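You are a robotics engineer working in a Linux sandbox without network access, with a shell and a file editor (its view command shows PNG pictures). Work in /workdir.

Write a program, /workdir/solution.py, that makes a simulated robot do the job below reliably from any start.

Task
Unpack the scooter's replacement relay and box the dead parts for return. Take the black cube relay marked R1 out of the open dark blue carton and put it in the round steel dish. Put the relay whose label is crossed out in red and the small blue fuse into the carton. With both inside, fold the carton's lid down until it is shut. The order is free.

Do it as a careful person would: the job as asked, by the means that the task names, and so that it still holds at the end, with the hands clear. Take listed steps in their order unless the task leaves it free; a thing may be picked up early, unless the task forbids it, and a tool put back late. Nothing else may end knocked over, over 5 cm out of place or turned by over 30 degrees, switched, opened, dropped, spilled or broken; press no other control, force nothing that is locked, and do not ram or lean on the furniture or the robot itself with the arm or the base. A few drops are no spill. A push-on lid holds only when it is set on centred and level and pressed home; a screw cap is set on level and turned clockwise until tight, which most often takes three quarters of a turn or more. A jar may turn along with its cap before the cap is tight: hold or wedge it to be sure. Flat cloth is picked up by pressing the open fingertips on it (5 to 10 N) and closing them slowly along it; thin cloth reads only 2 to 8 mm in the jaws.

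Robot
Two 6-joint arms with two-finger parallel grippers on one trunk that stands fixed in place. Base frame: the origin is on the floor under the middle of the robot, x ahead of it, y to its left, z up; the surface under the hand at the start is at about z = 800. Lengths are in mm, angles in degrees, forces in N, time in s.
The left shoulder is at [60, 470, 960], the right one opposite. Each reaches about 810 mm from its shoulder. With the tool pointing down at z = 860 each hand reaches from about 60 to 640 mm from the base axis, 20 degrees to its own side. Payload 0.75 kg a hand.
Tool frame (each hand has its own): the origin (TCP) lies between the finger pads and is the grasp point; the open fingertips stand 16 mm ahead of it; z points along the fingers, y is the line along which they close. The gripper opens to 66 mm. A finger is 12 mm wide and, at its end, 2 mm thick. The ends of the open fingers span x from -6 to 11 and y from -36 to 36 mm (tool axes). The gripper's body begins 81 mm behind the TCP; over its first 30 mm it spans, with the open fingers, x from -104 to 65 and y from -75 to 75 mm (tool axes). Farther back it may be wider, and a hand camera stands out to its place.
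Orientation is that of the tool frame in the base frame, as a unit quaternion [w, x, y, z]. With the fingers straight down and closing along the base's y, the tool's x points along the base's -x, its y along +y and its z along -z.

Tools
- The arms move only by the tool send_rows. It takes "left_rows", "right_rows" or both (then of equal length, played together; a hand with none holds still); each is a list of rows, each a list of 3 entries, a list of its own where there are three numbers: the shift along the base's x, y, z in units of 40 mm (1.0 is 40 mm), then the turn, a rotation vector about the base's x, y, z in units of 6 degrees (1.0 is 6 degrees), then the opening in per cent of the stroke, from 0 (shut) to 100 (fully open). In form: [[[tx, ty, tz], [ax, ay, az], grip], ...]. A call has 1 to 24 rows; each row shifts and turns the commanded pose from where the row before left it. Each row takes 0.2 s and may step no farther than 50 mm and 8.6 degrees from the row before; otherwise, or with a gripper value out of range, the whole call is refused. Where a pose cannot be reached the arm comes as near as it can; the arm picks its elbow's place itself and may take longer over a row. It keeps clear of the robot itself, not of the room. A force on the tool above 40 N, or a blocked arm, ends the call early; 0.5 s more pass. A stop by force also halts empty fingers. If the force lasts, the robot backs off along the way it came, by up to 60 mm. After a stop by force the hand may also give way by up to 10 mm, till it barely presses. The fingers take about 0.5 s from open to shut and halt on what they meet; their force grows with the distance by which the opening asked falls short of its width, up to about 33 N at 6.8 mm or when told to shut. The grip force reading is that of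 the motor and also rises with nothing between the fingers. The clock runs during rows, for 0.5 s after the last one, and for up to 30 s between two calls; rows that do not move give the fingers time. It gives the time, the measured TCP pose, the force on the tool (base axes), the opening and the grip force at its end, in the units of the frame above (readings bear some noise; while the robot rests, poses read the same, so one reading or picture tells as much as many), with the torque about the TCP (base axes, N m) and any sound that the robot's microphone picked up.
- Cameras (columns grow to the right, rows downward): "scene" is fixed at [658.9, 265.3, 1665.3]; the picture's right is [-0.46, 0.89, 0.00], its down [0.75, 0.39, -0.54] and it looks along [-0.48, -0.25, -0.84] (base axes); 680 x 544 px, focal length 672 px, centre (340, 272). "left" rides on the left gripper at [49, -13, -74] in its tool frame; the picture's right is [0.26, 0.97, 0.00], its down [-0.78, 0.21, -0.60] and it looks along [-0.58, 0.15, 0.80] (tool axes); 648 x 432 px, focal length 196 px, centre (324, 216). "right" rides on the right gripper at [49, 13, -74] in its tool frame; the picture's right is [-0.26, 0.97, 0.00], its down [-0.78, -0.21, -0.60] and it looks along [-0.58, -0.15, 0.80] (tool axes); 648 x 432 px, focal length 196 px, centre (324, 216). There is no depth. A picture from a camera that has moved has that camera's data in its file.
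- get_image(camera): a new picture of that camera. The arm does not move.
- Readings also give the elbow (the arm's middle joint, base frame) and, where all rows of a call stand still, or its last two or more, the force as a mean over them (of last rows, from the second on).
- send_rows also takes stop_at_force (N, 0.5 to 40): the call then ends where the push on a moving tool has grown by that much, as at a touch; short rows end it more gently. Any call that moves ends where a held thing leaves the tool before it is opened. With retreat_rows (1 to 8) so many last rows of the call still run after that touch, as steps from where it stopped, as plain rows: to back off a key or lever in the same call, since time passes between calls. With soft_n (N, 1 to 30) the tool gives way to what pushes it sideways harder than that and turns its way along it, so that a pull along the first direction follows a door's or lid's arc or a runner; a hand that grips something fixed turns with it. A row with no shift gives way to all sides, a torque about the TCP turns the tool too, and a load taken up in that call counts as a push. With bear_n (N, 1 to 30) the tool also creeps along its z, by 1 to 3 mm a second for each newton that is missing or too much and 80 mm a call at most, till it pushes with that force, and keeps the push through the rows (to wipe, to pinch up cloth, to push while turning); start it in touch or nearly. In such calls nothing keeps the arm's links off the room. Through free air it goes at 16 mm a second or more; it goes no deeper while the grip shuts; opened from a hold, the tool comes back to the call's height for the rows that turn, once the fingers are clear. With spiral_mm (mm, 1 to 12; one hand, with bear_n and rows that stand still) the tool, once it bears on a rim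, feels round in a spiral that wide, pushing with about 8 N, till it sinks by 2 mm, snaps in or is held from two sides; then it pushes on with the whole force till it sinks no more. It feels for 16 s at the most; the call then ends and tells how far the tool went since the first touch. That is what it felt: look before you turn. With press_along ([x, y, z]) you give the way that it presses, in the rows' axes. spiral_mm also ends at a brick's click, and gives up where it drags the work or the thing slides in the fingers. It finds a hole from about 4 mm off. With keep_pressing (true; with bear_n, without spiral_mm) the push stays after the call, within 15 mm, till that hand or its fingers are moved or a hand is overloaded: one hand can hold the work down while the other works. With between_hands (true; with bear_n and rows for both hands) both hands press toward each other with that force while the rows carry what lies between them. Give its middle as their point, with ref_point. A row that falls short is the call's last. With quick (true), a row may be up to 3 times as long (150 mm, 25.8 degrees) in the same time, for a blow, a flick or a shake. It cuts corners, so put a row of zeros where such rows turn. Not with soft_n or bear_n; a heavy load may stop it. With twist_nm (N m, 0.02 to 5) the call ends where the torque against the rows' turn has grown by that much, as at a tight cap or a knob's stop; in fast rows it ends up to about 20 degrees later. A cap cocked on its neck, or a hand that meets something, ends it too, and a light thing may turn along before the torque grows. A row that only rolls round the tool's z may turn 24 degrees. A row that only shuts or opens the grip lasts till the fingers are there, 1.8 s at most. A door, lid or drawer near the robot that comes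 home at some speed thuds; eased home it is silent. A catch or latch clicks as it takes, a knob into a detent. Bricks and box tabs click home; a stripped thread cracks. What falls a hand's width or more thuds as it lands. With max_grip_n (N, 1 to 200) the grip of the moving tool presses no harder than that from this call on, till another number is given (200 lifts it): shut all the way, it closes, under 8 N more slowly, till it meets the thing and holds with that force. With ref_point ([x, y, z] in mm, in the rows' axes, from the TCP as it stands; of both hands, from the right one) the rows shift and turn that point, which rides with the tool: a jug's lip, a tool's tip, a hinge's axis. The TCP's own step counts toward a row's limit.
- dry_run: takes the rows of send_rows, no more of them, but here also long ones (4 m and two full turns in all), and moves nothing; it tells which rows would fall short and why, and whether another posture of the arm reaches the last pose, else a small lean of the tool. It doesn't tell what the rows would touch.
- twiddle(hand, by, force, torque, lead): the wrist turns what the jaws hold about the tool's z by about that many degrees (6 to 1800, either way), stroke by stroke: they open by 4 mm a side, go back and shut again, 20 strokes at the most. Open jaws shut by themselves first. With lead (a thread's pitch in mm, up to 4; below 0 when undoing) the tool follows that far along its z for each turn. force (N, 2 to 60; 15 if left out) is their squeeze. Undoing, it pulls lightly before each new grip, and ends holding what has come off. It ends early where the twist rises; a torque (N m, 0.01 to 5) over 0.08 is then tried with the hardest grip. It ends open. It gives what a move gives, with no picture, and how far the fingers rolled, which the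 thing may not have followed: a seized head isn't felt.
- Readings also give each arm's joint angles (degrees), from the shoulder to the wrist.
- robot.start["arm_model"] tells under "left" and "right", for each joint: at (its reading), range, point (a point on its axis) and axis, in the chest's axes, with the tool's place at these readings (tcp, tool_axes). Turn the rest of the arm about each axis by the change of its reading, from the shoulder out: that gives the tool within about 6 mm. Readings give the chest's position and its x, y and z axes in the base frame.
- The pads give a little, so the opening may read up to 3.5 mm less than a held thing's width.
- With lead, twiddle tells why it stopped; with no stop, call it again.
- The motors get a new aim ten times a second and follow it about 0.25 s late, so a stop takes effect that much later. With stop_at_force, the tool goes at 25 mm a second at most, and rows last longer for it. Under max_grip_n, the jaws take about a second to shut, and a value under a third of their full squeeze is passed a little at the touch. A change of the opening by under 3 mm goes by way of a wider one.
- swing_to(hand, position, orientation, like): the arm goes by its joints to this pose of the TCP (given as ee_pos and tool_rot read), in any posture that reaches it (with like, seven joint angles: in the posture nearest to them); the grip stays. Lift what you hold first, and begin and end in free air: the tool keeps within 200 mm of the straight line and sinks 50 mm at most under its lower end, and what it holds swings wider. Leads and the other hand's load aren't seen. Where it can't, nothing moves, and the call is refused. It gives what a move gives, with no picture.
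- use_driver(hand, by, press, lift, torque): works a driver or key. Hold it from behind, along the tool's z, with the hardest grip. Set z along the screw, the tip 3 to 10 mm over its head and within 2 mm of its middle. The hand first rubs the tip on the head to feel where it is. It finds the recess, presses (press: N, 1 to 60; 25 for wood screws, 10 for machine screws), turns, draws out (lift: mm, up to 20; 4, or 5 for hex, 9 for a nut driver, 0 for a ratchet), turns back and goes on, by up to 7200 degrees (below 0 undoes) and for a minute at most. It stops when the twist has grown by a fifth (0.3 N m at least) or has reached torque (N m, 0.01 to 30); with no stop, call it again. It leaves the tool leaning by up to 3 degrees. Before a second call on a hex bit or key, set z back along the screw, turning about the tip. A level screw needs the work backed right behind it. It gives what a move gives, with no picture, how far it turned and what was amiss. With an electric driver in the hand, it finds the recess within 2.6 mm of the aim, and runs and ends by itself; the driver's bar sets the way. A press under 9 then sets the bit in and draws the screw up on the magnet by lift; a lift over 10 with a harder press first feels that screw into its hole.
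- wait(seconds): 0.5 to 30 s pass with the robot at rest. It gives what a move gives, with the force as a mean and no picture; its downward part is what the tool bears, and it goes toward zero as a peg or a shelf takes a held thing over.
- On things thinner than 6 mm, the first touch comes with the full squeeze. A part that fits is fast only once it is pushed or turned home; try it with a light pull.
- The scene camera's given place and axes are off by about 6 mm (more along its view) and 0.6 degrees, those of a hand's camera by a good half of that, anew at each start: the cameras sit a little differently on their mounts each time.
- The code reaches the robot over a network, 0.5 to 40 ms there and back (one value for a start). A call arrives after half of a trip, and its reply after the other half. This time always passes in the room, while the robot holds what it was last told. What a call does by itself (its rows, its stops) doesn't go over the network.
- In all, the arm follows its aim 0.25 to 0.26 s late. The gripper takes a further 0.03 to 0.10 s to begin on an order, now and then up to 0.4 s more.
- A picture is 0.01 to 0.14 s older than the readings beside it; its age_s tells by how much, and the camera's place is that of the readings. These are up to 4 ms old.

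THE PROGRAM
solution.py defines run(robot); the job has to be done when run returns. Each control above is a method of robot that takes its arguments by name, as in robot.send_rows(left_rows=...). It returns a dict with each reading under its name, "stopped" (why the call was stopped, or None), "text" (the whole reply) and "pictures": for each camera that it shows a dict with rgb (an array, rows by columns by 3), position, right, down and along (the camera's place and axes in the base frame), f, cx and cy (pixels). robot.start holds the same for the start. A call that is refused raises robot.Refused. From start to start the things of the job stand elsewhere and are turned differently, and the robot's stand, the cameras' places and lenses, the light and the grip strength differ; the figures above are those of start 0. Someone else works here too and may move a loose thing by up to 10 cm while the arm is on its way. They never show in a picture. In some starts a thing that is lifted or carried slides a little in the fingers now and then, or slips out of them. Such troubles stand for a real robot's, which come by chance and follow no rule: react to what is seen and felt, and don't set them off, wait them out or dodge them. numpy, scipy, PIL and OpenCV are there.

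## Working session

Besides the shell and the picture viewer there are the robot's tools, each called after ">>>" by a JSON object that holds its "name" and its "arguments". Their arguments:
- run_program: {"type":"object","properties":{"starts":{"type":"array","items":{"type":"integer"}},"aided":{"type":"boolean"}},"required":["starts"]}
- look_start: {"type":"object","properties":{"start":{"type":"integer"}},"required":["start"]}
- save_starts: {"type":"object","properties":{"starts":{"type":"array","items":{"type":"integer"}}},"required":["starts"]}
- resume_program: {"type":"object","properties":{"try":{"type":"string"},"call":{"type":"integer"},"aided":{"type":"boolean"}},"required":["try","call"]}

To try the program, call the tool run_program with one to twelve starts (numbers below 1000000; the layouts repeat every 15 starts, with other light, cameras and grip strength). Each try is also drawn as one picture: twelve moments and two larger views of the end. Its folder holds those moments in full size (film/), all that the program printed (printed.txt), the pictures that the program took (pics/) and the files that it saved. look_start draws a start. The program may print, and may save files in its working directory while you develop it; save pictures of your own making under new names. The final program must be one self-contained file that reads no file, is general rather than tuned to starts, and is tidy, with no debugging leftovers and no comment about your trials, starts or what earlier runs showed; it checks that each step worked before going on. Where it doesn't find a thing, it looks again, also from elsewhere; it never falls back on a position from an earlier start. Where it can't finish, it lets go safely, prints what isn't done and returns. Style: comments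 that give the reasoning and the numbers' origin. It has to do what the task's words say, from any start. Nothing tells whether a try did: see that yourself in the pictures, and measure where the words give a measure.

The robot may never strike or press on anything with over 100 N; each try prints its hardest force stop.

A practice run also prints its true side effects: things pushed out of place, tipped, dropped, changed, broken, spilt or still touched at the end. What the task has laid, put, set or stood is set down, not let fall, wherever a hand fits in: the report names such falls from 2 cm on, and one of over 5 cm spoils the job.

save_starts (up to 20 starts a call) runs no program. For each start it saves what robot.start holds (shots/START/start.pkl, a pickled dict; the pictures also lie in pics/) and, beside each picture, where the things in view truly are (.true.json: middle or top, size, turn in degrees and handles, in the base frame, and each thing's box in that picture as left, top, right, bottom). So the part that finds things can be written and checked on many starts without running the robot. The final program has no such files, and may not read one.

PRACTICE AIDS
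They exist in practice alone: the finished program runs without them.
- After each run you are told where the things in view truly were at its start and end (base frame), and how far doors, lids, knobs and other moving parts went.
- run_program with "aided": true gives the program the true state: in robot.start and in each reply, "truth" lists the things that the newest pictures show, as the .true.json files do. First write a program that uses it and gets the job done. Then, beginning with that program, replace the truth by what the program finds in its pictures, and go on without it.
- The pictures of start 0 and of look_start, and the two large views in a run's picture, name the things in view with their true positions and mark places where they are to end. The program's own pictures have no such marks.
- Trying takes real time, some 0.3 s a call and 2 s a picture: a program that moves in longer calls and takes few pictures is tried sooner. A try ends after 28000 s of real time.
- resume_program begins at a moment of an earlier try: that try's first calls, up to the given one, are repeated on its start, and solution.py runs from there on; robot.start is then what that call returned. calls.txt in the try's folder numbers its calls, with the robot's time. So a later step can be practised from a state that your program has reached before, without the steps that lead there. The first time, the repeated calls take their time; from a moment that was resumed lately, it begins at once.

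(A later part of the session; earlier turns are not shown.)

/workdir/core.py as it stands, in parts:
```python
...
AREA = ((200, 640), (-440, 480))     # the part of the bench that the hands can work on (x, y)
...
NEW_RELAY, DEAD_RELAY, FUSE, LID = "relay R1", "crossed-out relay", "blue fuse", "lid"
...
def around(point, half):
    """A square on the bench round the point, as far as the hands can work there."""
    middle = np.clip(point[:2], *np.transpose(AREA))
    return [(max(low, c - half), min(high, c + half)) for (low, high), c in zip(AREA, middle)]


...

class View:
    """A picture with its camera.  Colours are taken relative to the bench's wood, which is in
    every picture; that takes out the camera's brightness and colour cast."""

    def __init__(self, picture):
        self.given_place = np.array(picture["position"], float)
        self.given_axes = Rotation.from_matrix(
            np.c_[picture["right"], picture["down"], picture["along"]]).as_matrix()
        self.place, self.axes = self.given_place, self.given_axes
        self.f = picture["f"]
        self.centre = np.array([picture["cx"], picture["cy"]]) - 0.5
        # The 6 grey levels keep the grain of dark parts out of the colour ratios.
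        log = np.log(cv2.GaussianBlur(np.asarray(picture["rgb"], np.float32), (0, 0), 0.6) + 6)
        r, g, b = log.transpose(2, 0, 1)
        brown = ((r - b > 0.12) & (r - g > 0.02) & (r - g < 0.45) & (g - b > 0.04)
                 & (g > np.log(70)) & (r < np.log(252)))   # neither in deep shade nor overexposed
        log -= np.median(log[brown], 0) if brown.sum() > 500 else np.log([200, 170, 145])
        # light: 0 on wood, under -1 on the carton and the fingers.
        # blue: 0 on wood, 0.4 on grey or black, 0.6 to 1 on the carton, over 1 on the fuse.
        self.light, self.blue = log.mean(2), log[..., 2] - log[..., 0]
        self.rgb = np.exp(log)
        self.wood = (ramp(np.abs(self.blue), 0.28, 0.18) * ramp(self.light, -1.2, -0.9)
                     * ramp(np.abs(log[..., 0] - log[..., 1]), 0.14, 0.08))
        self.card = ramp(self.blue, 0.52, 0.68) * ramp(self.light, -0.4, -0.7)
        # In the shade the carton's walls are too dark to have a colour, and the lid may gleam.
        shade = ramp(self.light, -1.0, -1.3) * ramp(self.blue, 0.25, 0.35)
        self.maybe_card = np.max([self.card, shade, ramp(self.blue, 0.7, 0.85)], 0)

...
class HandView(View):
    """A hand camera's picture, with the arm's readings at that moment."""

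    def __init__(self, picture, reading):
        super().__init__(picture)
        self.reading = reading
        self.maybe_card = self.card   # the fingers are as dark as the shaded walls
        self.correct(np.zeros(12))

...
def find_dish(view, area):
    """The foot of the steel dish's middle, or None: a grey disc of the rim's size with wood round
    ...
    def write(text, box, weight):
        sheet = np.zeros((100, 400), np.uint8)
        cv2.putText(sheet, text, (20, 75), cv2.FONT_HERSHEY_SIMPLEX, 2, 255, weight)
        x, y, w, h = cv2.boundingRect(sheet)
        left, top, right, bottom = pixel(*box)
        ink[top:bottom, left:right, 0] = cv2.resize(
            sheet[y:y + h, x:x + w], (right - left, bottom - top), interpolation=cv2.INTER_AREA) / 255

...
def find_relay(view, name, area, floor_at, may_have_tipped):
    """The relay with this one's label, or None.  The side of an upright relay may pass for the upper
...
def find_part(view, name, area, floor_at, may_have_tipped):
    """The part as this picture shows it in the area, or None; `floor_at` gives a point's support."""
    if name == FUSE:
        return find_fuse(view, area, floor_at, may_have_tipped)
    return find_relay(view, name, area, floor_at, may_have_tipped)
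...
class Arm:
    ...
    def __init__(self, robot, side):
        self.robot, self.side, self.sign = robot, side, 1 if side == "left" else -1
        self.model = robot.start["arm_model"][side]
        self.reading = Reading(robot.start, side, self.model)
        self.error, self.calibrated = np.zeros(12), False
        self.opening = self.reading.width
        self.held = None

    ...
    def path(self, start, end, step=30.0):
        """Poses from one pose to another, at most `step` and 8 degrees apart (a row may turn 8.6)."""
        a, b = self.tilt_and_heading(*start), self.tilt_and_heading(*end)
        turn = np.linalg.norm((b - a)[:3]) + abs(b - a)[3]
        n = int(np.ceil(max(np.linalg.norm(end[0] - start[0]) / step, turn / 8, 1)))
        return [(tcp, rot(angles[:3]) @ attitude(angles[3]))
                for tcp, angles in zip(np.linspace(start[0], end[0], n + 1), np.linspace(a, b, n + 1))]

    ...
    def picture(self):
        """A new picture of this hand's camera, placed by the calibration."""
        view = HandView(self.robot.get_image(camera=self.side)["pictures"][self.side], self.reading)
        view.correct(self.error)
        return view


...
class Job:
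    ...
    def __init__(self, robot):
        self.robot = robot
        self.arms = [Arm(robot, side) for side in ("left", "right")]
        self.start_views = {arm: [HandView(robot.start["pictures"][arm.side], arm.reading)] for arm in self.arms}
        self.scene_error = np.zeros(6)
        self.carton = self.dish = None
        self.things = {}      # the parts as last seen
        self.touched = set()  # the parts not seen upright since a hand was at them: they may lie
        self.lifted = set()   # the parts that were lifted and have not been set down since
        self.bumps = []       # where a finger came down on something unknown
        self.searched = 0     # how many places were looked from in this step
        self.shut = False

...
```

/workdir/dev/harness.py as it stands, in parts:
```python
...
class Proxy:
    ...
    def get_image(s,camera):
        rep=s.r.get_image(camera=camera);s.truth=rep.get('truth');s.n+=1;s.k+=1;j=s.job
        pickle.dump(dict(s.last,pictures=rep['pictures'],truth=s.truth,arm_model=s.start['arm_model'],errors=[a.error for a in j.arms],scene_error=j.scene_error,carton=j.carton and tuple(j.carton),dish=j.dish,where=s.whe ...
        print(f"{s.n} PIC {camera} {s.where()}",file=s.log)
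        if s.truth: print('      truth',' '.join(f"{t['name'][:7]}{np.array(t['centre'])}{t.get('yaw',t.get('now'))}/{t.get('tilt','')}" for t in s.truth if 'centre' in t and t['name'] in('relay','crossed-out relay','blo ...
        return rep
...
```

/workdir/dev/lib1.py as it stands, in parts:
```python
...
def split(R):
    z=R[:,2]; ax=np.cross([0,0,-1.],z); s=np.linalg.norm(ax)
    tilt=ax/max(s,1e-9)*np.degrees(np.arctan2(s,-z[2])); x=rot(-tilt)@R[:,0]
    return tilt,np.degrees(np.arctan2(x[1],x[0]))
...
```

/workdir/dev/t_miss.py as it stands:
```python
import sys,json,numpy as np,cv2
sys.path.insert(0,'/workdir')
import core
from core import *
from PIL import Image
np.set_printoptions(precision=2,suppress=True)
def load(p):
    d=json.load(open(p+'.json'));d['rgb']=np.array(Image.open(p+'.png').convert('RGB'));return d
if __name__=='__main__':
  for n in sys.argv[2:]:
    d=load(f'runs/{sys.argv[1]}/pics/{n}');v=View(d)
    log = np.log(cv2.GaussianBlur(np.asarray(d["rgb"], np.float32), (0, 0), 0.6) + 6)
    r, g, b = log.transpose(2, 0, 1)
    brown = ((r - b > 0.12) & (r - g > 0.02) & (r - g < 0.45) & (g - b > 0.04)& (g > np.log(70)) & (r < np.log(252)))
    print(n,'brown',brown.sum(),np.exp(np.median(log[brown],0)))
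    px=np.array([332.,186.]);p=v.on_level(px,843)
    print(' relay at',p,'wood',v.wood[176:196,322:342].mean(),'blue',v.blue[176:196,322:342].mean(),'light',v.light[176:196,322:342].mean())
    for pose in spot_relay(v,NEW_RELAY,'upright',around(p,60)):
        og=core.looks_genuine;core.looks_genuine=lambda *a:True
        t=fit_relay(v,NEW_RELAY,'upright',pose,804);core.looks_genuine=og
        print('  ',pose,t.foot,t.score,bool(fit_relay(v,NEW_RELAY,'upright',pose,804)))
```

```bash
cd /workdir && cat > dev/t_ref.py <<'E'
import sys,glob,json,numpy as np,cv2
from PIL import Image
np.set_printoptions(precision=2,suppress=True,linewidth=200)
def stats(f):
    rgb=np.array(Image.open(f).convert('RGB'),np.float32)
    log = np.log(cv2.GaussianBlur(rgb, (0, 0), 0.6) + 6)
    r, g, b = log.transpose(2, 0, 1)
    brown = ((r - b > 0.12) & (r - g > 0.02) & (r - g < 0.45) & (g - b > 0.04)& (g > np.log(70)) & (r < np.log(252)))
    ref=np.median(log[brown],0) if brown.sum()>50 else np.zeros(3)
    fin=np.median(np.r_[log[330:420,20:130].reshape(-1,3)],0)
    return brown.sum(),ref,fin,(r>np.log(245)).mean()
for run in sorted(glob.glob(f'runs/{sys.argv[1]}*')):
    print(run)
    for side in ('left','right'):
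        out=[]
        for f in sorted(glob.glob(f'{run}/pics/*_{side}.png')):
            n,ref,fin,cl=stats(f);out.append(f"{f.split('/')[-1][:3]}:{np.exp(ref[0]):.0f}/{100*(ref[0]-ref[1]):.0f}/{100*(ref[0]-ref[2]):.0f}[{np.exp(fin[1]):.0f}/{100*(fin[0]-fin[1]):.0f}/{100*(fin[0]-fin[2]):.0f}]")
        print('  ',side[0],' '.join(out[:11]))
E
python dev/t_ref.py 025
```

```text
runs/025_start4000
   l 000:156/21/35[29/8/-1] 004:163/20/35[28/11/3] 008:174/20/34[39/4/-10] 010:176/20/33[27/9/-2] 012:173/20/34[26/4/-11] 015:180/20/34[24/5/-9] 024:200/19/31[21/6/-9] 041:183/20/34[35/9/1] 065:184/20/34[31/7/-6] 230:170/21/35[31/9/-2]
   r 000:164/21/35[52/4/-12] 068:164/22/36[42/4/-10] 071:183/20/33[38/7/-3] 074:165/20/33[36/8/-2] 076:159/22/36[35/7/-4] 079:165/19/31[32/8/-1] 092:164/19/31[39/9/-1] 114:166/21/35[44/7/-3] 142:164/21/35[41/8/-2] 146:141/22/36[41/6/-4] 157:152/22/35[39/10/1]
runs/025_start4001
   l 000:181/19/35[31/7/-2] 004:177/19/35[31/9/2] 007:196/19/34[36/4/-6] 010:178/19/33[27/8/0] 012:179/19/34[24/5/-9] 015:201/19/33[29/6/-4] 024:206/18/32[24/6/-6] 043:187/19/35[37/7/-0] 069:185/19/35[35/8/1] 238:166/19/36[29/8/-0]
   r 000:204/18/31[55/2/-15] 073:212/19/32[49/3/-13] 076:216/18/29[42/6/-7] 079:212/18/29[43/7/-5] 081:212/18/30[40/5/-9] 084:203/18/27[40/7/-3] 096:202/18/28[41/8/-1] 119:236/18/28[139/3/-16] 148:228/17/26[97/3/-14] 153:212/18/30[76/3/-13] 164:214/18/29[67/3/-13]
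runs/025_start4002
   l 000:158/22/41[28/11/6] 004:173/22/40[28/12/9] 007:176/21/40[27/9/1] 010:177/21/38[24/10/3] 012:184/22/40[22/8/-3] 015:177/22/40[21/10/1] 024:231/22/38[23/5/-9] 046:169/22/41[33/10/5] 072:179/22/41[25/10/3] 252:159/22/41[27/12/8]
   r 000:177/21/39[29/9/2] 075:179/22/40[32/7/-5] 078:167/21/37[27/9/1] 081:173/20/36[25/11/4] 083:167/21/39[22/10/4] 086:180/20/35[31/10/3] 098:179/20/36[28/10/2] 119:168/21/38[50/5/-6] 148:159/21/38[27/8/0] 156:174/21/38[53/5/-6] 160:177/21/38[43/7/-1]
runs/025_start4003
   l 000:164/18/33[32/3/-7] 004:166/18/34[32/6/-0] 008:167/17/32[30/3/-8] 010:167/17/31[28/3/-7] 012:179/17/33[24/4/-10] 015:174/17/33[21/3/-12] 025:235/16/30[28/4/-13] 046:167/17/34[39/3/-7] 071:161/18/34[20/7/-2] 241:164/18/34[34/5/-5]
   r 000:173/27/47[25/16/11] 074:159/27/48[29/13/3] 077:169/26/45[28/15/9] 080:155/26/45[24/16/10] 082:146/27/48[17/19/13] 085:175/25/44[29/15/11] 097:150/26/44[24/16/12] 119:166/26/47[38/12/7] 148:165/26/46[27/14/9] 153:146/27/47[31/14/9] 163:144/27/48[29/14/9]
runs/025_start4004
   l 000:199/22/46[38/10/11] 004:206/22/45[39/14/19] 007:209/22/44[37/9/10] 010:216/22/43[33/11/13] 012:227/21/43[32/10/8] 015:211/22/44[37/11/10] 028:219/5/21[44/9/7] 038:204/21/43[30/11/10] 050:235/9/27[44/9/8] 070:202/22/45[43/9/10] 099:202/22/45[41/10/11]
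   r 000:216/34/64[57/20/24] 103:226/34/64[46/21/27] 106:236/34/64[45/23/32] 109:216/33/61[38/25/33] 111:236/34/64[42/22/28] 114:237/34/64[51/21/27] 126:213/34/63[36/27/37] 144:235/34/63[155/13/14] 174:237/34/63[52/21/27] 179:215/33/63[55/19/27] 189:215/33/64[58/19/31]
runs/025_start4005
   l 000:207/18/30[42/6/-6] 004:195/18/30[35/8/-2] 008:201/18/29[41/3/-11] 010:196/18/28[31/6/-6] 012:200/18/29[25/4/-11] 015:221/18/29[33/5/-8] 024:231/13/24[30/5/-9] 046:183/19/30[41/7/-2] 073:170/19/30[37/8/-2] 245:201/18/30[39/7/-5]
   r 000:200/17/28[31/6/-7] 076:196/18/30[42/2/-14] 079:209/17/26[38/6/-6] 082:192/17/26[33/5/-8] 084:207/17/28[34/4/-9] 087:218/17/26[41/4/-9] 100:194/17/26[34/6/-6] 117:214/17/28[45/3/-11] 147:208/17/28[38/3/-11] 153:192/18/28[30/9/2] 163:190/18/28[28/11/6]
runs/025_start4006
   l 000:210/23/44[42/12/10] 004:193/24/45[40/13/12] 008:182/23/44[48/10/7] 010:182/23/42[38/10/7] 012:206/23/43[39/10/6] 015:209/23/43[30/11/6] 024:212/19/35[40/10/5] 044:182/24/46[39/12/10] 070:191/24/45[36/11/9] 241:173/24/45[36/13/12]
   r 000:207/24/45[68/9/4] 073:207/24/46[59/10/7] 076:220/24/44[44/12/10] 079:203/23/42[44/12/11] 081:200/23/44[39/11/6] 084:219/23/43[45/11/9] 097:193/25/45[47/15/14] 117:220/23/43[51/12/10] 150:218/23/43[43/12/11] 154:214/24/46[51/11/5] 166:206/24/46[50/12/10]
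runs/025_start4007
   l 000:181/19/41[35/6/4] 004:181/19/41[34/8/8] 008:179/19/40[30/4/0] 010:175/18/39[26/5/1] 012:182/19/40[24/6/2] 015:184/19/40[23/4/-2] 024:233/19/38[27/4/-1] 042:176/19/41[33/6/5] 068:187/19/40[27/11/16] 234:175/19/41[32/8/8]
   r 000:167/20/40[29/8/5] 071:165/21/41[33/5/-3] 074:158/20/39[29/8/2] 077:167/20/38[30/8/3] 079:155/20/40[23/9/4] 082:162/19/37[31/8/5] 094:149/19/37[29/7/1] 114:155/20/39[34/8/4] 143:171/20/38[32/7/2] 148:155/20/41[39/7/3] 158:145/20/41[34/10/9]
runs/025_start4008
   l 000:157/15/29[32/0/-12] 004:156/15/29[32/2/-9] 008:150/15/29[32/-2/-16] 010:161/15/27[32/-2/-15] 012:163/15/28[26/-2/-18] 015:165/14/28[25/-0/-15] 028:226/14/26[37/-1/-15] 045:166/15/28[34/1/-10] 072:157/15/28[30/0/-11] 244:151/15/29[33/2/-10]
   r 000:184/15/31[32/2/-7] 075:187/15/32[46/-1/-14] 078:189/14/28[39/0/-9] 081:180/14/28[41/-0/-11] 083:174/15/31[31/1/-10] 086:199/14/26[45/0/-10] 098:174/14/27[41/1/-9] 118:183/15/30[48/-0/-10] 146:184/15/30[44/-0/-10] 151:180/15/31[47/0/-9] 162:172/15/30[40/3/-4]
runs/025_start4009
   l 000:194/16/27[39/2/-11] 004:195/16/28[38/7/-1] 008:203/16/26[39/0/-16] 010:206/16/25[31/3/-11] 012:194/16/26[27/0/-18] 015:210/16/26[35/3/-10] 024:224/16/26[30/3/-10] 045:188/16/28[41/5/-7] 071:194/16/28[41/5/-4] 247:209/16/28[44/5/-7]
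   r 000:193/23/40[33/11/5] 074:218/23/41[45/7/-4] 077:225/22/38[43/10/4] 080:215/22/37[40/11/4] 082:202/23/40[30/12/6] 085:228/22/37[45/11/6] 097:196/22/37[35/11/4] 121:218/22/38[46/11/5] 150:214/22/38[38/10/4] 157:209/23/40[69/7/-1] 168:201/23/40[65/8/-1]
runs/025_start4010
   l 000:211/21/42[37/9/7] 004:198/21/42[33/12/13] 008:212/20/40[33/6/2] 010:224/20/39[31/9/7] 012:236/21/42[29/8/4] 015:195/21/42[37/6/2] 025:225/21/41[35/6/1] 051:200/21/42[44/7/4] 076:207/21/42[44/7/4] 244:202/21/43[35/11/10]
   r 000:201/30/57[29/21/26] 079:205/31/58[35/17/17] 082:208/30/55[35/20/23] 085:218/29/55[34/20/23] 087:201/30/57[25/22/24] 090:212/29/54[36/20/25] 102:200/29/55[36/20/25] 124:206/30/56[62/15/15] 153:213/30/56[36/18/21] 158:195/30/57[45/18/20] 168:183/31/58[41/18/23]
runs/025_start4011
   l 000:208/18/37[44/5/1] 004:197/18/37[40/9/9] 007:202/18/36[39/4/-2] 010:214/18/35[35/6/2] 012:220/18/37[32/4/-3] 015:232/18/37[38/5/-0] 024:236/18/37[33/3/-3] 044:184/18/37[42/6/5] 070:184/18/37[41/7/5] 235:202/18/37[42/8/5]
   r 000:220/19/37[64/4/-5] 075:205/19/38[46/4/-3] 078:217/18/36[42/7/1] 081:226/18/34[45/6/2] 083:205/18/36[39/4/-2] 086:215/18/34[40/6/1] 098:205/18/35[47/8/6] 118:231/18/36[52/5/0] 147:210/18/35[44/4/-1] 151:204/19/37[62/3/-3] 162:202/19/38[46/5/-1]
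```

```bash
cd /workdir && cp core.py dev/core_025.py && python - <<'E'
def sub(fn, pairs):
    s=open(fn).read()
    for a,b in pairs:
        assert s.count(a)==1,(fn,a,s.count(a))
        s=s.replace(a,b)
    open(fn,'w').write(s)
sub('src/b_vision.py',[
('''class View:
''','''def wood_colour(log, usual=None):
    """The colour of the bench in a picture of logarithms; `usual` is what that camera showed of it
    in a picture of the whole bench."""
    r, g, b = log.transpose(2, 0, 1)
    brown = ((r - b > 0.12) & (r - g > 0.02) & (r - g < 0.45) & (g - b > 0.04)
             & (g > np.log(70)) & (r < np.log(252)))   # neither in deep shade nor plainly clipped
    wood = np.median(log[brown], 0) if brown.sum() > 500 else np.log([200, 170, 145])
    # One camera's ratio of red to green varies by 0.02.  But where the dark carton fills the picture,
    # the exposure rises till the wood washes out; then only its blue, which clips last, is of use.
    if usual is not None and abs((wood - usual) @ (1, -1, 0)) > 0.03:
        return usual + wood[2] - usual[2]
    return wood


class View:
'''),
('''    def __init__(self, picture):
''','''    def __init__(self, picture, usual_wood=None):
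'''),
('''        r, g, b = log.transpose(2, 0, 1)
        brown = ((r - b > 0.12) & (r - g > 0.02) & (r - g < 0.45) & (g - b > 0.04)
                 & (g > np.log(70)) & (r < np.log(252)))   # neither in deep shade nor overexposed
        log -= np.median(log[brown], 0) if brown.sum() > 500 else np.log([200, 170, 145])
''','''        self.wood_colour = wood_colour(log, usual_wood)
        log -= self.wood_colour
'''),
('''    def __init__(self, picture, reading):
        super().__init__(picture)
''','''    def __init__(self, picture, reading, usual_wood=None):
        super().__init__(picture, usual_wood)
'''),
])
sub('src/c_arm.py',[
('''        self.error, self.calibrated = np.zeros(12), False
''','''        self.first_view = HandView(robot.start["pictures"][side], self.reading)   # from high over the bench
        self.error, self.calibrated = np.zeros(12), False
'''),
('''        view = HandView(self.robot.get_image(camera=self.side)["pictures"][self.side], self.reading)
''','''        picture = self.robot.get_image(camera=self.side)["pictures"][self.side]
        view = HandView(picture, self.reading, self.first_view.wood_colour)
'''),
])
sub('src/e_job.py',[
('''        self.start_views = {arm: [HandView(robot.start["pictures"][arm.side], arm.reading)] for arm in self.arms}
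''','''        self.start_views = {arm: [arm.first_view] for arm in self.arms}   # till a calibration uses them
'''),
])
E
bash dev/build.sh
cat > dev/t_tint.py <<'E'
import sys,glob,json,numpy as np,cv2,os
sys.path.insert(0,'/workdir');sys.path.insert(0,'/workdir/dev')
from multiprocessing import Pool
from core import *
from t_miss import load
cv2.setNumThreads(1)
def job(run):
    out=[];n=0
    for side in('left','right'):
        fs=sorted(glob.glob(f'{run}/pics/*_{side}.png'))
        if len(fs)<4 or not os.path.basename(fs[0]).startswith('000'): continue
        first=View(load(fs[0][:-4])).wood_colour
        for f in fs[1:]:
            d=load(f[:-4]);a=View(d);n+=1
            diff=(a.wood_colour-first)@(1,-1,0)
            if abs(diff)>0.03:
                b=View(d,first);p=d['position'];res=[]
                for v in(a,b):
                    r=[]
                    for name in (NEW_RELAY,DEAD_RELAY):
                        t=find_relay(v,name,around(np.array(p),90),lambda p:804,False);r.append(f'{t.score:.2f}' if t else '----')
                    res.append('/'.join(r))
                out.append(f'{f[5:]} diff {diff:.2f} z {p[2]:.0f} {res}')
    return n,out
with Pool(8) as P:
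    R=P.map(job,sorted(r for r in glob.glob('runs/0[12]*') if int(r[5:8])>=12))
print(sum(n for n,_ in R),'pictures');[print(l) for _,o in R for l in o]
E
nproc; time python dev/t_tint.py
```

```text
2
1588 pictures
012_start1012/pics/024_left.png diff -0.08 z 950 ['0.88/----', '0.87/----']
013_start1012/pics/024_left.png diff -0.07 z 950 ['0.89/----', '0.88/----']
014_start310/pics/024_left.png diff -0.04 z 952 ['0.90/----', '0.89/----']
014_start842/pics/024_left.png diff -0.04 z 948 ['0.82/----', '0.82/----']
016_start44/pics/072_left.png diff -0.03 z 931 ['----/----', '----/----']
016_start48/pics/068_left.png diff -0.09 z 937 ['0.78/----', '0.78/----']
016_start48/pics/084_left.png diff -0.06 z 938 ['0.84/----', '0.84/----']
018_start50/pics/025_left.png diff -0.07 z 949 ['0.89/----', '0.89/----']
023_start52/pics/030_left.png diff -0.04 z 950 ['0.88/----', '0.88/----']
024_start3007/pics/024_left.png diff -0.03 z 950 ['0.88/----', '0.88/----']
024_start3010/pics/024_left.png diff -0.04 z 951 ['0.88/----', '0.88/----']
025_start4004/pics/028_left.png diff -0.17 z 949 ['----/----', '0.86/----']
025_start4004/pics/050_left.png diff -0.14 z 952 ['0.88/----', '0.87/----']
025_start4005/pics/024_left.png diff -0.05 z 947 ['0.89/----', '0.89/----']
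025_start4005/pics/187_right.png diff -0.06 z 1024 ['----/----', '----/----']
025_start4006/pics/024_left.png diff -0.04 z 950 ['0.89/----', '0.88/----']
real	0m34.167s
user	1m2.990s
sys	0m1.640s
```

>>> {"name": "save_starts", "arguments": {"starts": [5000,5001,5002,5003,5004,5005,5006,5007,5008,5009,5010,5011,5012,5013,5014,5015,5016,5017,5018,5019]}}

```text
shots/5000: start.pkl, pics/000_scene.true.json, pics/000_right.true.json, pics/000_left.true.json
shots/5001: start.pkl, pics/000_scene.true.json, pics/000_right.true.json, pics/000_left.true.json
shots/5002: start.pkl, pics/000_scene.true.json, pics/000_right.true.json, pics/000_left.true.json
shots/5003: start.pkl, pics/000_scene.true.json, pics/000_right.true.json, pics/000_left.true.json
shots/5004: start.pkl, pics/000_scene.true.json, pics/000_right.true.json, pics/000_left.true.json
shots/5005: start.pkl, pics/000_scene.true.json, pics/000_right.true.json, pics/000_left.true.json
shots/5006: start.pkl, pics/000_scene.true.json, pics/000_right.true.json, pics/000_left.true.json
shots/5007: start.pkl, pics/000_scene.true.json, pics/000_right.true.json, pics/000_left.true.json
shots/5008: start.pkl, pics/000_scene.true.json, pics/000_right.true.json, pics/000_left.true.json
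shots/5009: start.pkl, pics/000_scene.true.json, pics/000_right.true.json, pics/000_left.true.json
shots/5010: start.pkl, pics/000_scene.true.json, pics/000_right.true.json, pics/000_left.true.json
shots/5011: start.pkl, pics/000_scene.true.json, pics/000_right.true.json, pics/000_left.true.json
shots/5012: start.pkl, pics/000_scene.true.json, pics/000_right.true.json, pics/000_left.true.json
shots/5013: start.pkl, pics/000_scene.true.json, pics/000_right.true.json, pics/000_left.true.json
shots/5014: start.pkl, pics/000_scene.true.json, pics/000_right.true.json, pics/000_left.true.json
shots/5015: start.pkl, pics/000_scene.true.json, pics/000_right.true.json, pics/000_left.true.json
shots/5016: start.pkl, pics/000_scene.true.json, pics/000_right.true.json, pics/000_left.true.json
shots/5017: start.pkl, pics/000_scene.true.json, pics/000_right.true.json, pics/000_left.true.json
shots/5018: start.pkl, pics/000_scene.true.json, pics/000_right.true.json, pics/000_left.true.json
shots/5019: start.pkl, pics/000_scene.true.json, pics/000_right.true.json, pics/000_left.true.json
```

```bash
cd /workdir && ls shots | wc -l; ls shots | tr '\n' ' '; ls shots/5000 shots/5000/pics; df -h /workdir | tail -1
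```

```text
60
0 1 10 11 12 13 14 15 16 17 18 19 2 20 21 22 23 24 25 26 27 28 29 3 30 31 32 33 34 35 36 37 38 39 4 5 5000 5001 5002 5003 5004 5005 5006 5007 5008 5009 5010 5011 5012 5013 5014 5015 5016 5017 5018 5019 6 7 8 9 shots/5000:
pics
start.pkl

shots/5000/pics:
000_left.json
000_left.png
000_left.true.json
000_right.json
000_right.png
000_right.true.json
000_scene.json
000_scene.png
000_scene.true.json
/dev/vda        252G  5.8G   76G   8% /
```

>>> {"name": "save_starts", "arguments": {"starts": [5020,5021,5022,5023,5024,5025,5026,5027,5028,5029,5030,5031,5032,5033,5034,5035,5036,5037,5038,5039]}}

```text
shots/5020: start.pkl, pics/000_scene.true.json, pics/000_right.true.json, pics/000_left.true.json
shots/5021: start.pkl, pics/000_scene.true.json, pics/000_right.true.json, pics/000_left.true.json
shots/5022: start.pkl, pics/000_scene.true.json, pics/000_right.true.json, pics/000_left.true.json
shots/5023: start.pkl, pics/000_scene.true.json, pics/000_right.true.json, pics/000_left.true.json
shots/5024: start.pkl, pics/000_scene.true.json, pics/000_right.true.json, pics/000_left.true.json
shots/5025: start.pkl, pics/000_scene.true.json, pics/000_right.true.json, pics/000_left.true.json
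shots/5026: start.pkl, pics/000_scene.true.json, pics/000_right.true.json, pics/000_left.true.json
shots/5027: start.pkl, pics/000_scene.true.json, pics/000_right.true.json, pics/000_left.true.json
shots/5028: start.pkl, pics/000_scene.true.json, pics/000_right.true.json, pics/000_left.true.json
shots/5029: start.pkl, pics/000_scene.true.json, pics/000_right.true.json, pics/000_left.true.json
shots/5030: start.pkl, pics/000_scene.true.json, pics/000_right.true.json, pics/000_left.true.json
shots/5031: start.pkl, pics/000_scene.true.json, pics/000_right.true.json, pics/000_left.true.json
shots/5032: start.pkl, pics/000_scene.true.json, pics/000_right.true.json, pics/000_left.true.json
shots/5033: start.pkl, pics/000_scene.true.json, pics/000_right.true.json, pics/000_left.true.json
shots/5034: start.pkl, pics/000_scene.true.json, pics/000_right.true.json, pics/000_left.true.json
shots/5035: start.pkl, pics/000_scene.true.json, pics/000_right.true.json, pics/000_left.true.json
shots/5036: start.pkl, pics/000_scene.true.json, pics/000_right.true.json, pics/000_left.true.json
shots/5037: start.pkl, pics/000_scene.true.json, pics/000_right.true.json, pics/000_left.true.json
shots/5038: start.pkl, pics/000_scene.true.json, pics/000_right.true.json, pics/000_left.true.json
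shots/5039: start.pkl, pics/000_scene.true.json, pics/000_right.true.json, pics/000_left.true.json
```

>>> {"name": "save_starts", "arguments": {"starts": [5040,5041,5042,5043,5044,5045,5046,5047,5048,5049,5050,5051,5052,5053,5054,5055,5056,5057,5058,5059]}}

```text
shots/5040: start.pkl, pics/000_scene.true.json, pics/000_right.true.json, pics/000_left.true.json
shots/5041: start.pkl, pics/000_scene.true.json, pics/000_right.true.json, pics/000_left.true.json
shots/5042: start.pkl, pics/000_scene.true.json, pics/000_right.true.json, pics/000_left.true.json
shots/5043: start.pkl, pics/000_scene.true.json, pics/000_right.true.json, pics/000_left.true.json
shots/5044: start.pkl, pics/000_scene.true.json, pics/000_right.true.json, pics/000_left.true.json
shots/5045: start.pkl, pics/000_scene.true.json, pics/000_right.true.json, pics/000_left.true.json
shots/5046: start.pkl, pics/000_scene.true.json, pics/000_right.true.json, pics/000_left.true.json
shots/5047: start.pkl, pics/000_scene.true.json, pics/000_right.true.json, pics/000_left.true.json
shots/5048: start.pkl, pics/000_scene.true.json, pics/000_right.true.json, pics/000_left.true.json
shots/5049: start.pkl, pics/000_scene.true.json, pics/000_right.true.json, pics/000_left.true.json
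shots/5050: start.pkl, pics/000_scene.true.json, pics/000_right.true.json, pics/000_left.true.json
shots/5051: start.pkl, pics/000_scene.true.json, pics/000_right.true.json, pics/000_left.true.json
shots/5052: start.pkl, pics/000_scene.true.json, pics/000_right.true.json, pics/000_left.true.json
shots/5053: start.pkl, pics/000_scene.true.json, pics/000_right.true.json, pics/000_left.true.json
shots/5054: start.pkl, pics/000_scene.true.json, pics/000_right.true.json, pics/000_left.true.json
shots/5055: start.pkl, pics/000_scene.true.json, pics/000_right.true.json, pics/000_left.true.json
shots/5056: start.pkl, pics/000_scene.true.json, pics/000_right.true.json, pics/000_left.true.json
shots/5057: start.pkl, pics/000_scene.true.json, pics/000_right.true.json, pics/000_left.true.json
shots/5058: start.pkl, pics/000_scene.true.json, pics/000_right.true.json, pics/000_left.true.json
shots/5059: start.pkl, pics/000_scene.true.json, pics/000_right.true.json, pics/000_left.true.json
```

>>> {"name": "save_starts", "arguments": {"starts": [5060,5061,5062,5063,5064,5065,5066,5067,5068,5069,5070,5071,5072,5073,5074,5075,5076,5077,5078,5079]}}

```text
shots/5060: start.pkl, pics/000_scene.true.json, pics/000_right.true.json, pics/000_left.true.json
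shots/5061: start.pkl, pics/000_scene.true.json, pics/000_right.true.json, pics/000_left.true.json
shots/5062: start.pkl, pics/000_scene.true.json, pics/000_right.true.json, pics/000_left.true.json
shots/5063: start.pkl, pics/000_scene.true.json, pics/000_right.true.json, pics/000_left.true.json
shots/5064: start.pkl, pics/000_scene.true.json, pics/000_right.true.json, pics/000_left.true.json
shots/5065: start.pkl, pics/000_scene.true.json, pics/000_right.true.json, pics/000_left.true.json
shots/5066: start.pkl, pics/000_scene.true.json, pics/000_right.true.json, pics/000_left.true.json
shots/5067: start.pkl, pics/000_scene.true.json, pics/000_right.true.json, pics/000_left.true.json
shots/5068: start.pkl, pics/000_scene.true.json, pics/000_right.true.json, pics/000_left.true.json
shots/5069: start.pkl, pics/000_scene.true.json, pics/000_right.true.json, pics/000_left.true.json
shots/5070: start.pkl, pics/000_scene.true.json, pics/000_right.true.json, pics/000_left.true.json
shots/5071: start.pkl, pics/000_scene.true.json, pics/000_right.true.json, pics/000_left.true.json
shots/5072: start.pkl, pics/000_scene.true.json, pics/000_right.true.json, pics/000_left.true.json
shots/5073: start.pkl, pics/000_scene.true.json, pics/000_right.true.json, pics/000_left.true.json
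shots/5074: start.pkl, pics/000_scene.true.json, pics/000_right.true.json, pics/000_left.true.json
shots/5075: start.pkl, pics/000_scene.true.json, pics/000_right.true.json, pics/000_left.true.json
shots/5076: start.pkl, pics/000_scene.true.json, pics/000_right.true.json, pics/000_left.true.json
shots/5077: start.pkl, pics/000_scene.true.json, pics/000_right.true.json, pics/000_left.true.json
shots/5078: start.pkl, pics/000_scene.true.json, pics/000_right.true.json, pics/000_left.true.json
shots/5079: start.pkl, pics/000_scene.true.json, pics/000_right.true.json, pics/000_left.true.json
```

>>> {"name": "save_starts", "arguments": {"starts": [5080,5081,5082,5083,5084,5085,5086,5087,5088,5089,5090,5091,5092,5093,5094,5095,5096,5097,5098,5099]}}

```text
shots/5080: start.pkl, pics/000_scene.true.json, pics/000_right.true.json, pics/000_left.true.json
shots/5081: start.pkl, pics/000_scene.true.json, pics/000_right.true.json, pics/000_left.true.json
shots/5082: start.pkl, pics/000_scene.true.json, pics/000_right.true.json, pics/000_left.true.json
shots/5083: start.pkl, pics/000_scene.true.json, pics/000_right.true.json, pics/000_left.true.json
shots/5084: start.pkl, pics/000_scene.true.json, pics/000_right.true.json, pics/000_left.true.json
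shots/5085: start.pkl, pics/000_scene.true.json, pics/000_right.true.json, pics/000_left.true.json
shots/5086: start.pkl, pics/000_scene.true.json, pics/000_right.true.json, pics/000_left.true.json
shots/5087: start.pkl, pics/000_scene.true.json, pics/000_right.true.json, pics/000_left.true.json
shots/5088: start.pkl, pics/000_scene.true.json, pics/000_right.true.json, pics/000_left.true.json
shots/5089: start.pkl, pics/000_scene.true.json, pics/000_right.true.json, pics/000_left.true.json
shots/5090: start.pkl, pics/000_scene.true.json, pics/000_right.true.json, pics/000_left.true.json
shots/5091: start.pkl, pics/000_scene.true.json, pics/000_right.true.json, pics/000_left.true.json
shots/5092: start.pkl, pics/000_scene.true.json, pics/000_right.true.json, pics/000_left.true.json
shots/5093: start.pkl, pics/000_scene.true.json, pics/000_right.true.json, pics/000_left.true.json
shots/5094: start.pkl, pics/000_scene.true.json, pics/000_right.true.json, pics/000_left.true.json
shots/5095: start.pkl, pics/000_scene.true.json, pics/000_right.true.json, pics/000_left.true.json
shots/5096: start.pkl, pics/000_scene.true.json, pics/000_right.true.json, pics/000_left.true.json
shots/5097: start.pkl, pics/000_scene.true.json, pics/000_right.true.json, pics/000_left.true.json
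shots/5098: start.pkl, pics/000_scene.true.json, pics/000_right.true.json, pics/000_left.true.json
shots/5099: start.pkl, pics/000_scene.true.json, pics/000_right.true.json, pics/000_left.true.json
```

>>> {"name": "save_starts", "arguments": {"starts": [5100,5101,5102,5103,5104,5105,5106,5107,5108,5109,5110,5111,5112,5113,5114,5115,5116,5117,5118,5119]}}

```text
shots/5100: start.pkl, pics/000_scene.true.json, pics/000_right.true.json, pics/000_left.true.json
shots/5101: start.pkl, pics/000_scene.true.json, pics/000_right.true.json, pics/000_left.true.json
shots/5102: start.pkl, pics/000_scene.true.json, pics/000_right.true.json, pics/000_left.true.json
shots/5103: start.pkl, pics/000_scene.true.json, pics/000_right.true.json, pics/000_left.true.json
shots/5104: start.pkl, pics/000_scene.true.json, pics/000_right.true.json, pics/000_left.true.json
shots/5105: start.pkl, pics/000_scene.true.json, pics/000_right.true.json, pics/000_left.true.json
shots/5106: start.pkl, pics/000_scene.true.json, pics/000_right.true.json, pics/000_left.true.json
shots/5107: start.pkl, pics/000_scene.true.json, pics/000_right.true.json, pics/000_left.true.json
shots/5108: start.pkl, pics/000_scene.true.json, pics/000_right.true.json, pics/000_left.true.json
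shots/5109: start.pkl, pics/000_scene.true.json, pics/000_right.true.json, pics/000_left.true.json
shots/5110: start.pkl, pics/000_scene.true.json, pics/000_right.true.json, pics/000_left.true.json
shots/5111: start.pkl, pics/000_scene.true.json, pics/000_right.true.json, pics/000_left.true.json
shots/5112: start.pkl, pics/000_scene.true.json, pics/000_right.true.json, pics/000_left.true.json
shots/5113: start.pkl, pics/000_scene.true.json, pics/000_right.true.json, pics/000_left.true.json
shots/5114: start.pkl, pics/000_scene.true.json, pics/000_right.true.json, pics/000_left.true.json
shots/5115: start.pkl, pics/000_scene.true.json, pics/000_right.true.json, pics/000_left.true.json
shots/5116: start.pkl, pics/000_scene.true.json, pics/000_right.true.json, pics/000_left.true.json
shots/5117: start.pkl, pics/000_scene.true.json, pics/000_right.true.json, pics/000_left.true.json
shots/5118: start.pkl, pics/000_scene.true.json, pics/000_right.true.json, pics/000_left.true.json
shots/5119: start.pkl, pics/000_scene.true.json, pics/000_right.true.json, pics/000_left.true.json
```

>>> {"name": "save_starts", "arguments": {"starts": [5120,5121,5122,5123,5124,5125,5126,5127,5128,5129,5130,5131,5132,5133,5134,5135,5136,5137,5138,5139]}}

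```text
shots/5120: start.pkl, pics/000_scene.true.json, pics/000_right.true.json, pics/000_left.true.json
shots/5121: start.pkl, pics/000_scene.true.json, pics/000_right.true.json, pics/000_left.true.json
shots/5122: start.pkl, pics/000_scene.true.json, pics/000_right.true.json, pics/000_left.true.json
shots/5123: start.pkl, pics/000_scene.true.json, pics/000_right.true.json, pics/000_left.true.json
shots/5124: start.pkl, pics/000_scene.true.json, pics/000_right.true.json, pics/000_left.true.json
shots/5125: start.pkl, pics/000_scene.true.json, pics/000_right.true.json, pics/000_left.true.json
shots/5126: start.pkl, pics/000_scene.true.json, pics/000_right.true.json, pics/000_left.true.json
shots/5127: start.pkl, pics/000_scene.true.json, pics/000_right.true.json, pics/000_left.true.json
shots/5128: start.pkl, pics/000_scene.true.json, pics/000_right.true.json, pics/000_left.true.json
shots/5129: start.pkl, pics/000_scene.true.json, pics/000_right.true.json, pics/000_left.true.json
shots/5130: start.pkl, pics/000_scene.true.json, pics/000_right.true.json, pics/000_left.true.json
shots/5131: start.pkl, pics/000_scene.true.json, pics/000_right.true.json, pics/000_left.true.json
shots/5132: start.pkl, pics/000_scene.true.json, pics/000_right.true.json, pics/000_left.true.json
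shots/5133: start.pkl, pics/000_scene.true.json, pics/000_right.true.json, pics/000_left.true.json
shots/5134: start.pkl, pics/000_scene.true.json, pics/000_right.true.json, pics/000_left.true.json
shots/5135: start.pkl, pics/000_scene.true.json, pics/000_right.true.json, pics/000_left.true.json
shots/5136: start.pkl, pics/000_scene.true.json, pics/000_right.true.json, pics/000_left.true.json
shots/5137: start.pkl, pics/000_scene.true.json, pics/000_right.true.json, pics/000_left.true.json
shots/5138: start.pkl, pics/000_scene.true.json, pics/000_right.true.json, pics/000_left.true.json
shots/5139: start.pkl, pics/000_scene.true.json, pics/000_right.true.json, pics/000_left.true.json
```

```bash
cd /workdir && cat > dev/t_cams.py <<'E'
import sys,glob,json,pickle,numpy as np,cv2,os
sys.path.insert(0,'/workdir')
from multiprocessing import Pool
from core import *
cv2.setNumThreads(1)
def job(s):
    d=pickle.load(open(f'shots/{s}/start.pkl','rb'));o={}
    for c in('scene','left','right'):
        p=d['pictures'][c];v=View(p);w=v.wood_colour;rgb=np.asarray(p['rgb'],np.float32);g=rgb[...,1]
        o[c+'_bright']=np.exp(w[0]);o[c+'_rg']=w[0]-w[1];o[c+'_rb']=w[0]-w[2]
        hp=g-cv2.GaussianBlur(g,(0,0),1.0);dark=cv2.erode((cv2.GaussianBlur(g,(0,0),2)<70).astype(np.uint8),np.ones((7,7)))>0
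        o[c+'_noise']=1.48*np.median(np.abs(hp[dark]))
        a=cv2.GaussianBlur(g,(0,0),0.7);b=cv2.GaussianBlur(g,(0,0),2.5)
        gr=lambda x:np.hypot(cv2.Sobel(x,-1,1,0),cv2.Sobel(x,-1,0,1))
        o[c+'_sharp']=np.percentile(gr(a),99.5)/np.percentile(gr(b),99.5)
        o[c+'_wood']=float(v.wood.mean());o[c+'_f']=p['f']
        o[c+'_clip']=float((rgb[...,0]>245).mean())
    # scene finders against the truth
    T=json.load(open(f'shots/{s}/pics/000_scene.true.json'));T=T if isinstance(T,list) else T.get('things',T)
    v=View(d['pictures']['scene']);res={}
    tr={}
    for t in T:
        if 'centre' in t: tr.setdefault(t['name'],[]).append(np.array(t['centre']))
    cart=tr['controller carton'][0] if 'controller carton' in tr else None
    fl=lambda p:804 if cart is not None and abs(p[0]-cart[0])<75 and abs(p[1]-cart[1])<95 else 800
    for name,key in((NEW_RELAY,'relay'),(DEAD_RELAY,'crossed-out relay'),(FUSE,'blown fuse')):
        t=find_part(v,name,AREA,fl,False)
        res[name]=(None if not t else (round(t.score,2),round(min([np.linalg.norm((t.foot-c)[:2]) for c in tr.get(key,[])] or [-1]))),key in tr)
    dish=find_dish(v,AREA);res['dish']=(None if dish is None else (1,round(min([np.linalg.norm((dish-c)[:2]) for c in tr.get('steel dish',[])] or [-1]))),'steel dish' in tr)
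    return s,o,res
if __name__=='__main__':
    with Pool(2) as P: R=P.map(job,range(5000,5140))
    pickle.dump(R,open('dev/cams.pkl','wb'))
    for k in R[0][1]:
        v=sorted((o[k],s) for s,o,_ in R);print(k,'lo',[(s,round(float(x),2)) for x,s in v[:2]],'med',round(float(v[len(v)//2][0]),2),'hi',[(s,round(float(x),2)) for x,s in v[-2:]])
    for n in R[0][2]:
        print(n,'missed though in view',[s for s,_,r in R if r[n][0] is None and r[n][1]],'wrong',[(s,r[n][0]) for s,_,r in R if r[n][0] and not 0<=r[n][0][1]<35])
E
time python dev/t_cams.py
```

```text
scene_bright lo [(5076, 146.31), (5012, 148.96)] med 178.91 hi [(5115, 220.7), (5075, 222.76)]
scene_rg lo [(5136, 0.09), (5018, 0.11)] med 0.2 hi [(5003, 0.28), (5076, 0.34)]
scene_rb lo [(5060, 0.23), (5136, 0.23)] med 0.38 hi [(5021, 0.55), (5076, 0.59)]
scene_noise lo [(5043, 0.66), (5083, 0.7)] med 1.18 hi [(5036, 2.45), (5065, 2.45)]
scene_sharp lo [(5081, 2.11), (5017, 2.18)] med 2.51 hi [(5047, 2.79), (5051, 2.85)]
scene_wood lo [(5062, 0.24), (5055, 0.24)] med 0.32 hi [(5000, 0.41), (5005, 0.41)]
scene_f lo [(5063, 558.5), (5061, 563.9)] med 672.3 hi [(5128, 747.3), (5131, 747.3)]
scene_clip lo [(5017, 0.0), (5081, 0.0)] med 0.0 hi [(5128, 0.08), (5075, 0.12)]
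left_bright lo [(5104, 148.35), (5076, 150.73)] med 181.26 hi [(5102, 227.7), (5075, 230.15)]
left_rg lo [(5012, 0.12), (5139, 0.14)] med 0.2 hi [(5102, 0.29), (5127, 0.31)]
left_rb lo [(5012, 0.24), (5060, 0.28)] med 0.39 hi [(5128, 0.55), (5127, 0.6)]
left_noise lo [(5091, 0.6), (5107, 0.61)] med 1.15 hi [(5069, 2.0), (5081, 2.01)]
left_sharp lo [(5027, 1.71), (5014, 1.75)] med 2.22 hi [(5065, 2.62), (5130, 2.63)]
left_wood lo [(5075, 0.2), (5096, 0.26)] med 0.31 hi [(5082, 0.37), (5055, 0.37)]
left_f lo [(5000, 196.2), (5001, 196.2)] med 196.2 hi [(5138, 196.2), (5139, 196.2)]
left_clip lo [(5000, 0.0), (5003, 0.0)] med 0.0 hi [(5102, 0.17), (5075, 0.26)]
right_bright lo [(5073, 84.66), (5138, 111.73)] med 186.01 hi [(5075, 225.51), (5014, 228.58)]
right_rg lo [(5055, 0.07), (5099, 0.14)] med 0.2 hi [(5024, 0.26), (5010, 0.27)]
right_rb lo [(5055, 0.16), (5056, 0.27)] med 0.38 hi [(5037, 0.49), (5127, 0.51)]
right_noise lo [(5051, 0.6), (5108, 0.61)] med 1.08 hi [(5073, 2.03), (5116, 2.08)]
right_sharp lo [(5050, 1.78), (5081, 1.82)] med 2.29 hi [(5026, 2.68), (5038, 2.71)]
right_wood lo [(5045, 0.25), (5075, 0.25)] med 0.29 hi [(5132, 0.34), (5089, 0.34)]
right_f lo [(5000, 196.2), (5001, 196.2)] med 196.2 hi [(5138, 196.2), (5139, 196.2)]
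right_clip lo [(5006, 0.0), (5034, 0.0)] med 0.0 hi [(5119, 0.12), (5111, 0.18)]
relay R1 missed though in view [5003, 5014, 5016, 5035, 5044, 5054, 5059, 5071, 5075, 5080, 5081, 5090, 5101, 5113, 5116, 5120, 5121, 5125, 5126, 5131] wrong []
crossed-out relay missed though in view [5031, 5038, 5065, 5069, 5128, 5134] wrong []
blue fuse missed though in view [5075, 5104, 5126] wrong []
dish missed though in view [] wrong []
real	2m0.423s
user	3m48.557s
sys	0m4.345s
```

```bash
cd /workdir && python -c "
from PIL import Image
L=[(5073,'right'),(5138,'right'),(5055,'right'),(5075,'left'),(5012,'left'),(5127,'left'),(5075,'scene'),(5076,'scene'),(5136,'scene')]
m=Image.new('RGB',(1296,900))
for i,(s,c) in enumerate(L):
    im=Image.open(f'shots/{s}/pics/000_{c}.png').convert('RGB');im.thumbnail((432,324));m.paste(im,((i%3)*432,(i//3)*288))
m.save('dev/m1.png')"
```

```text
(no output)
```

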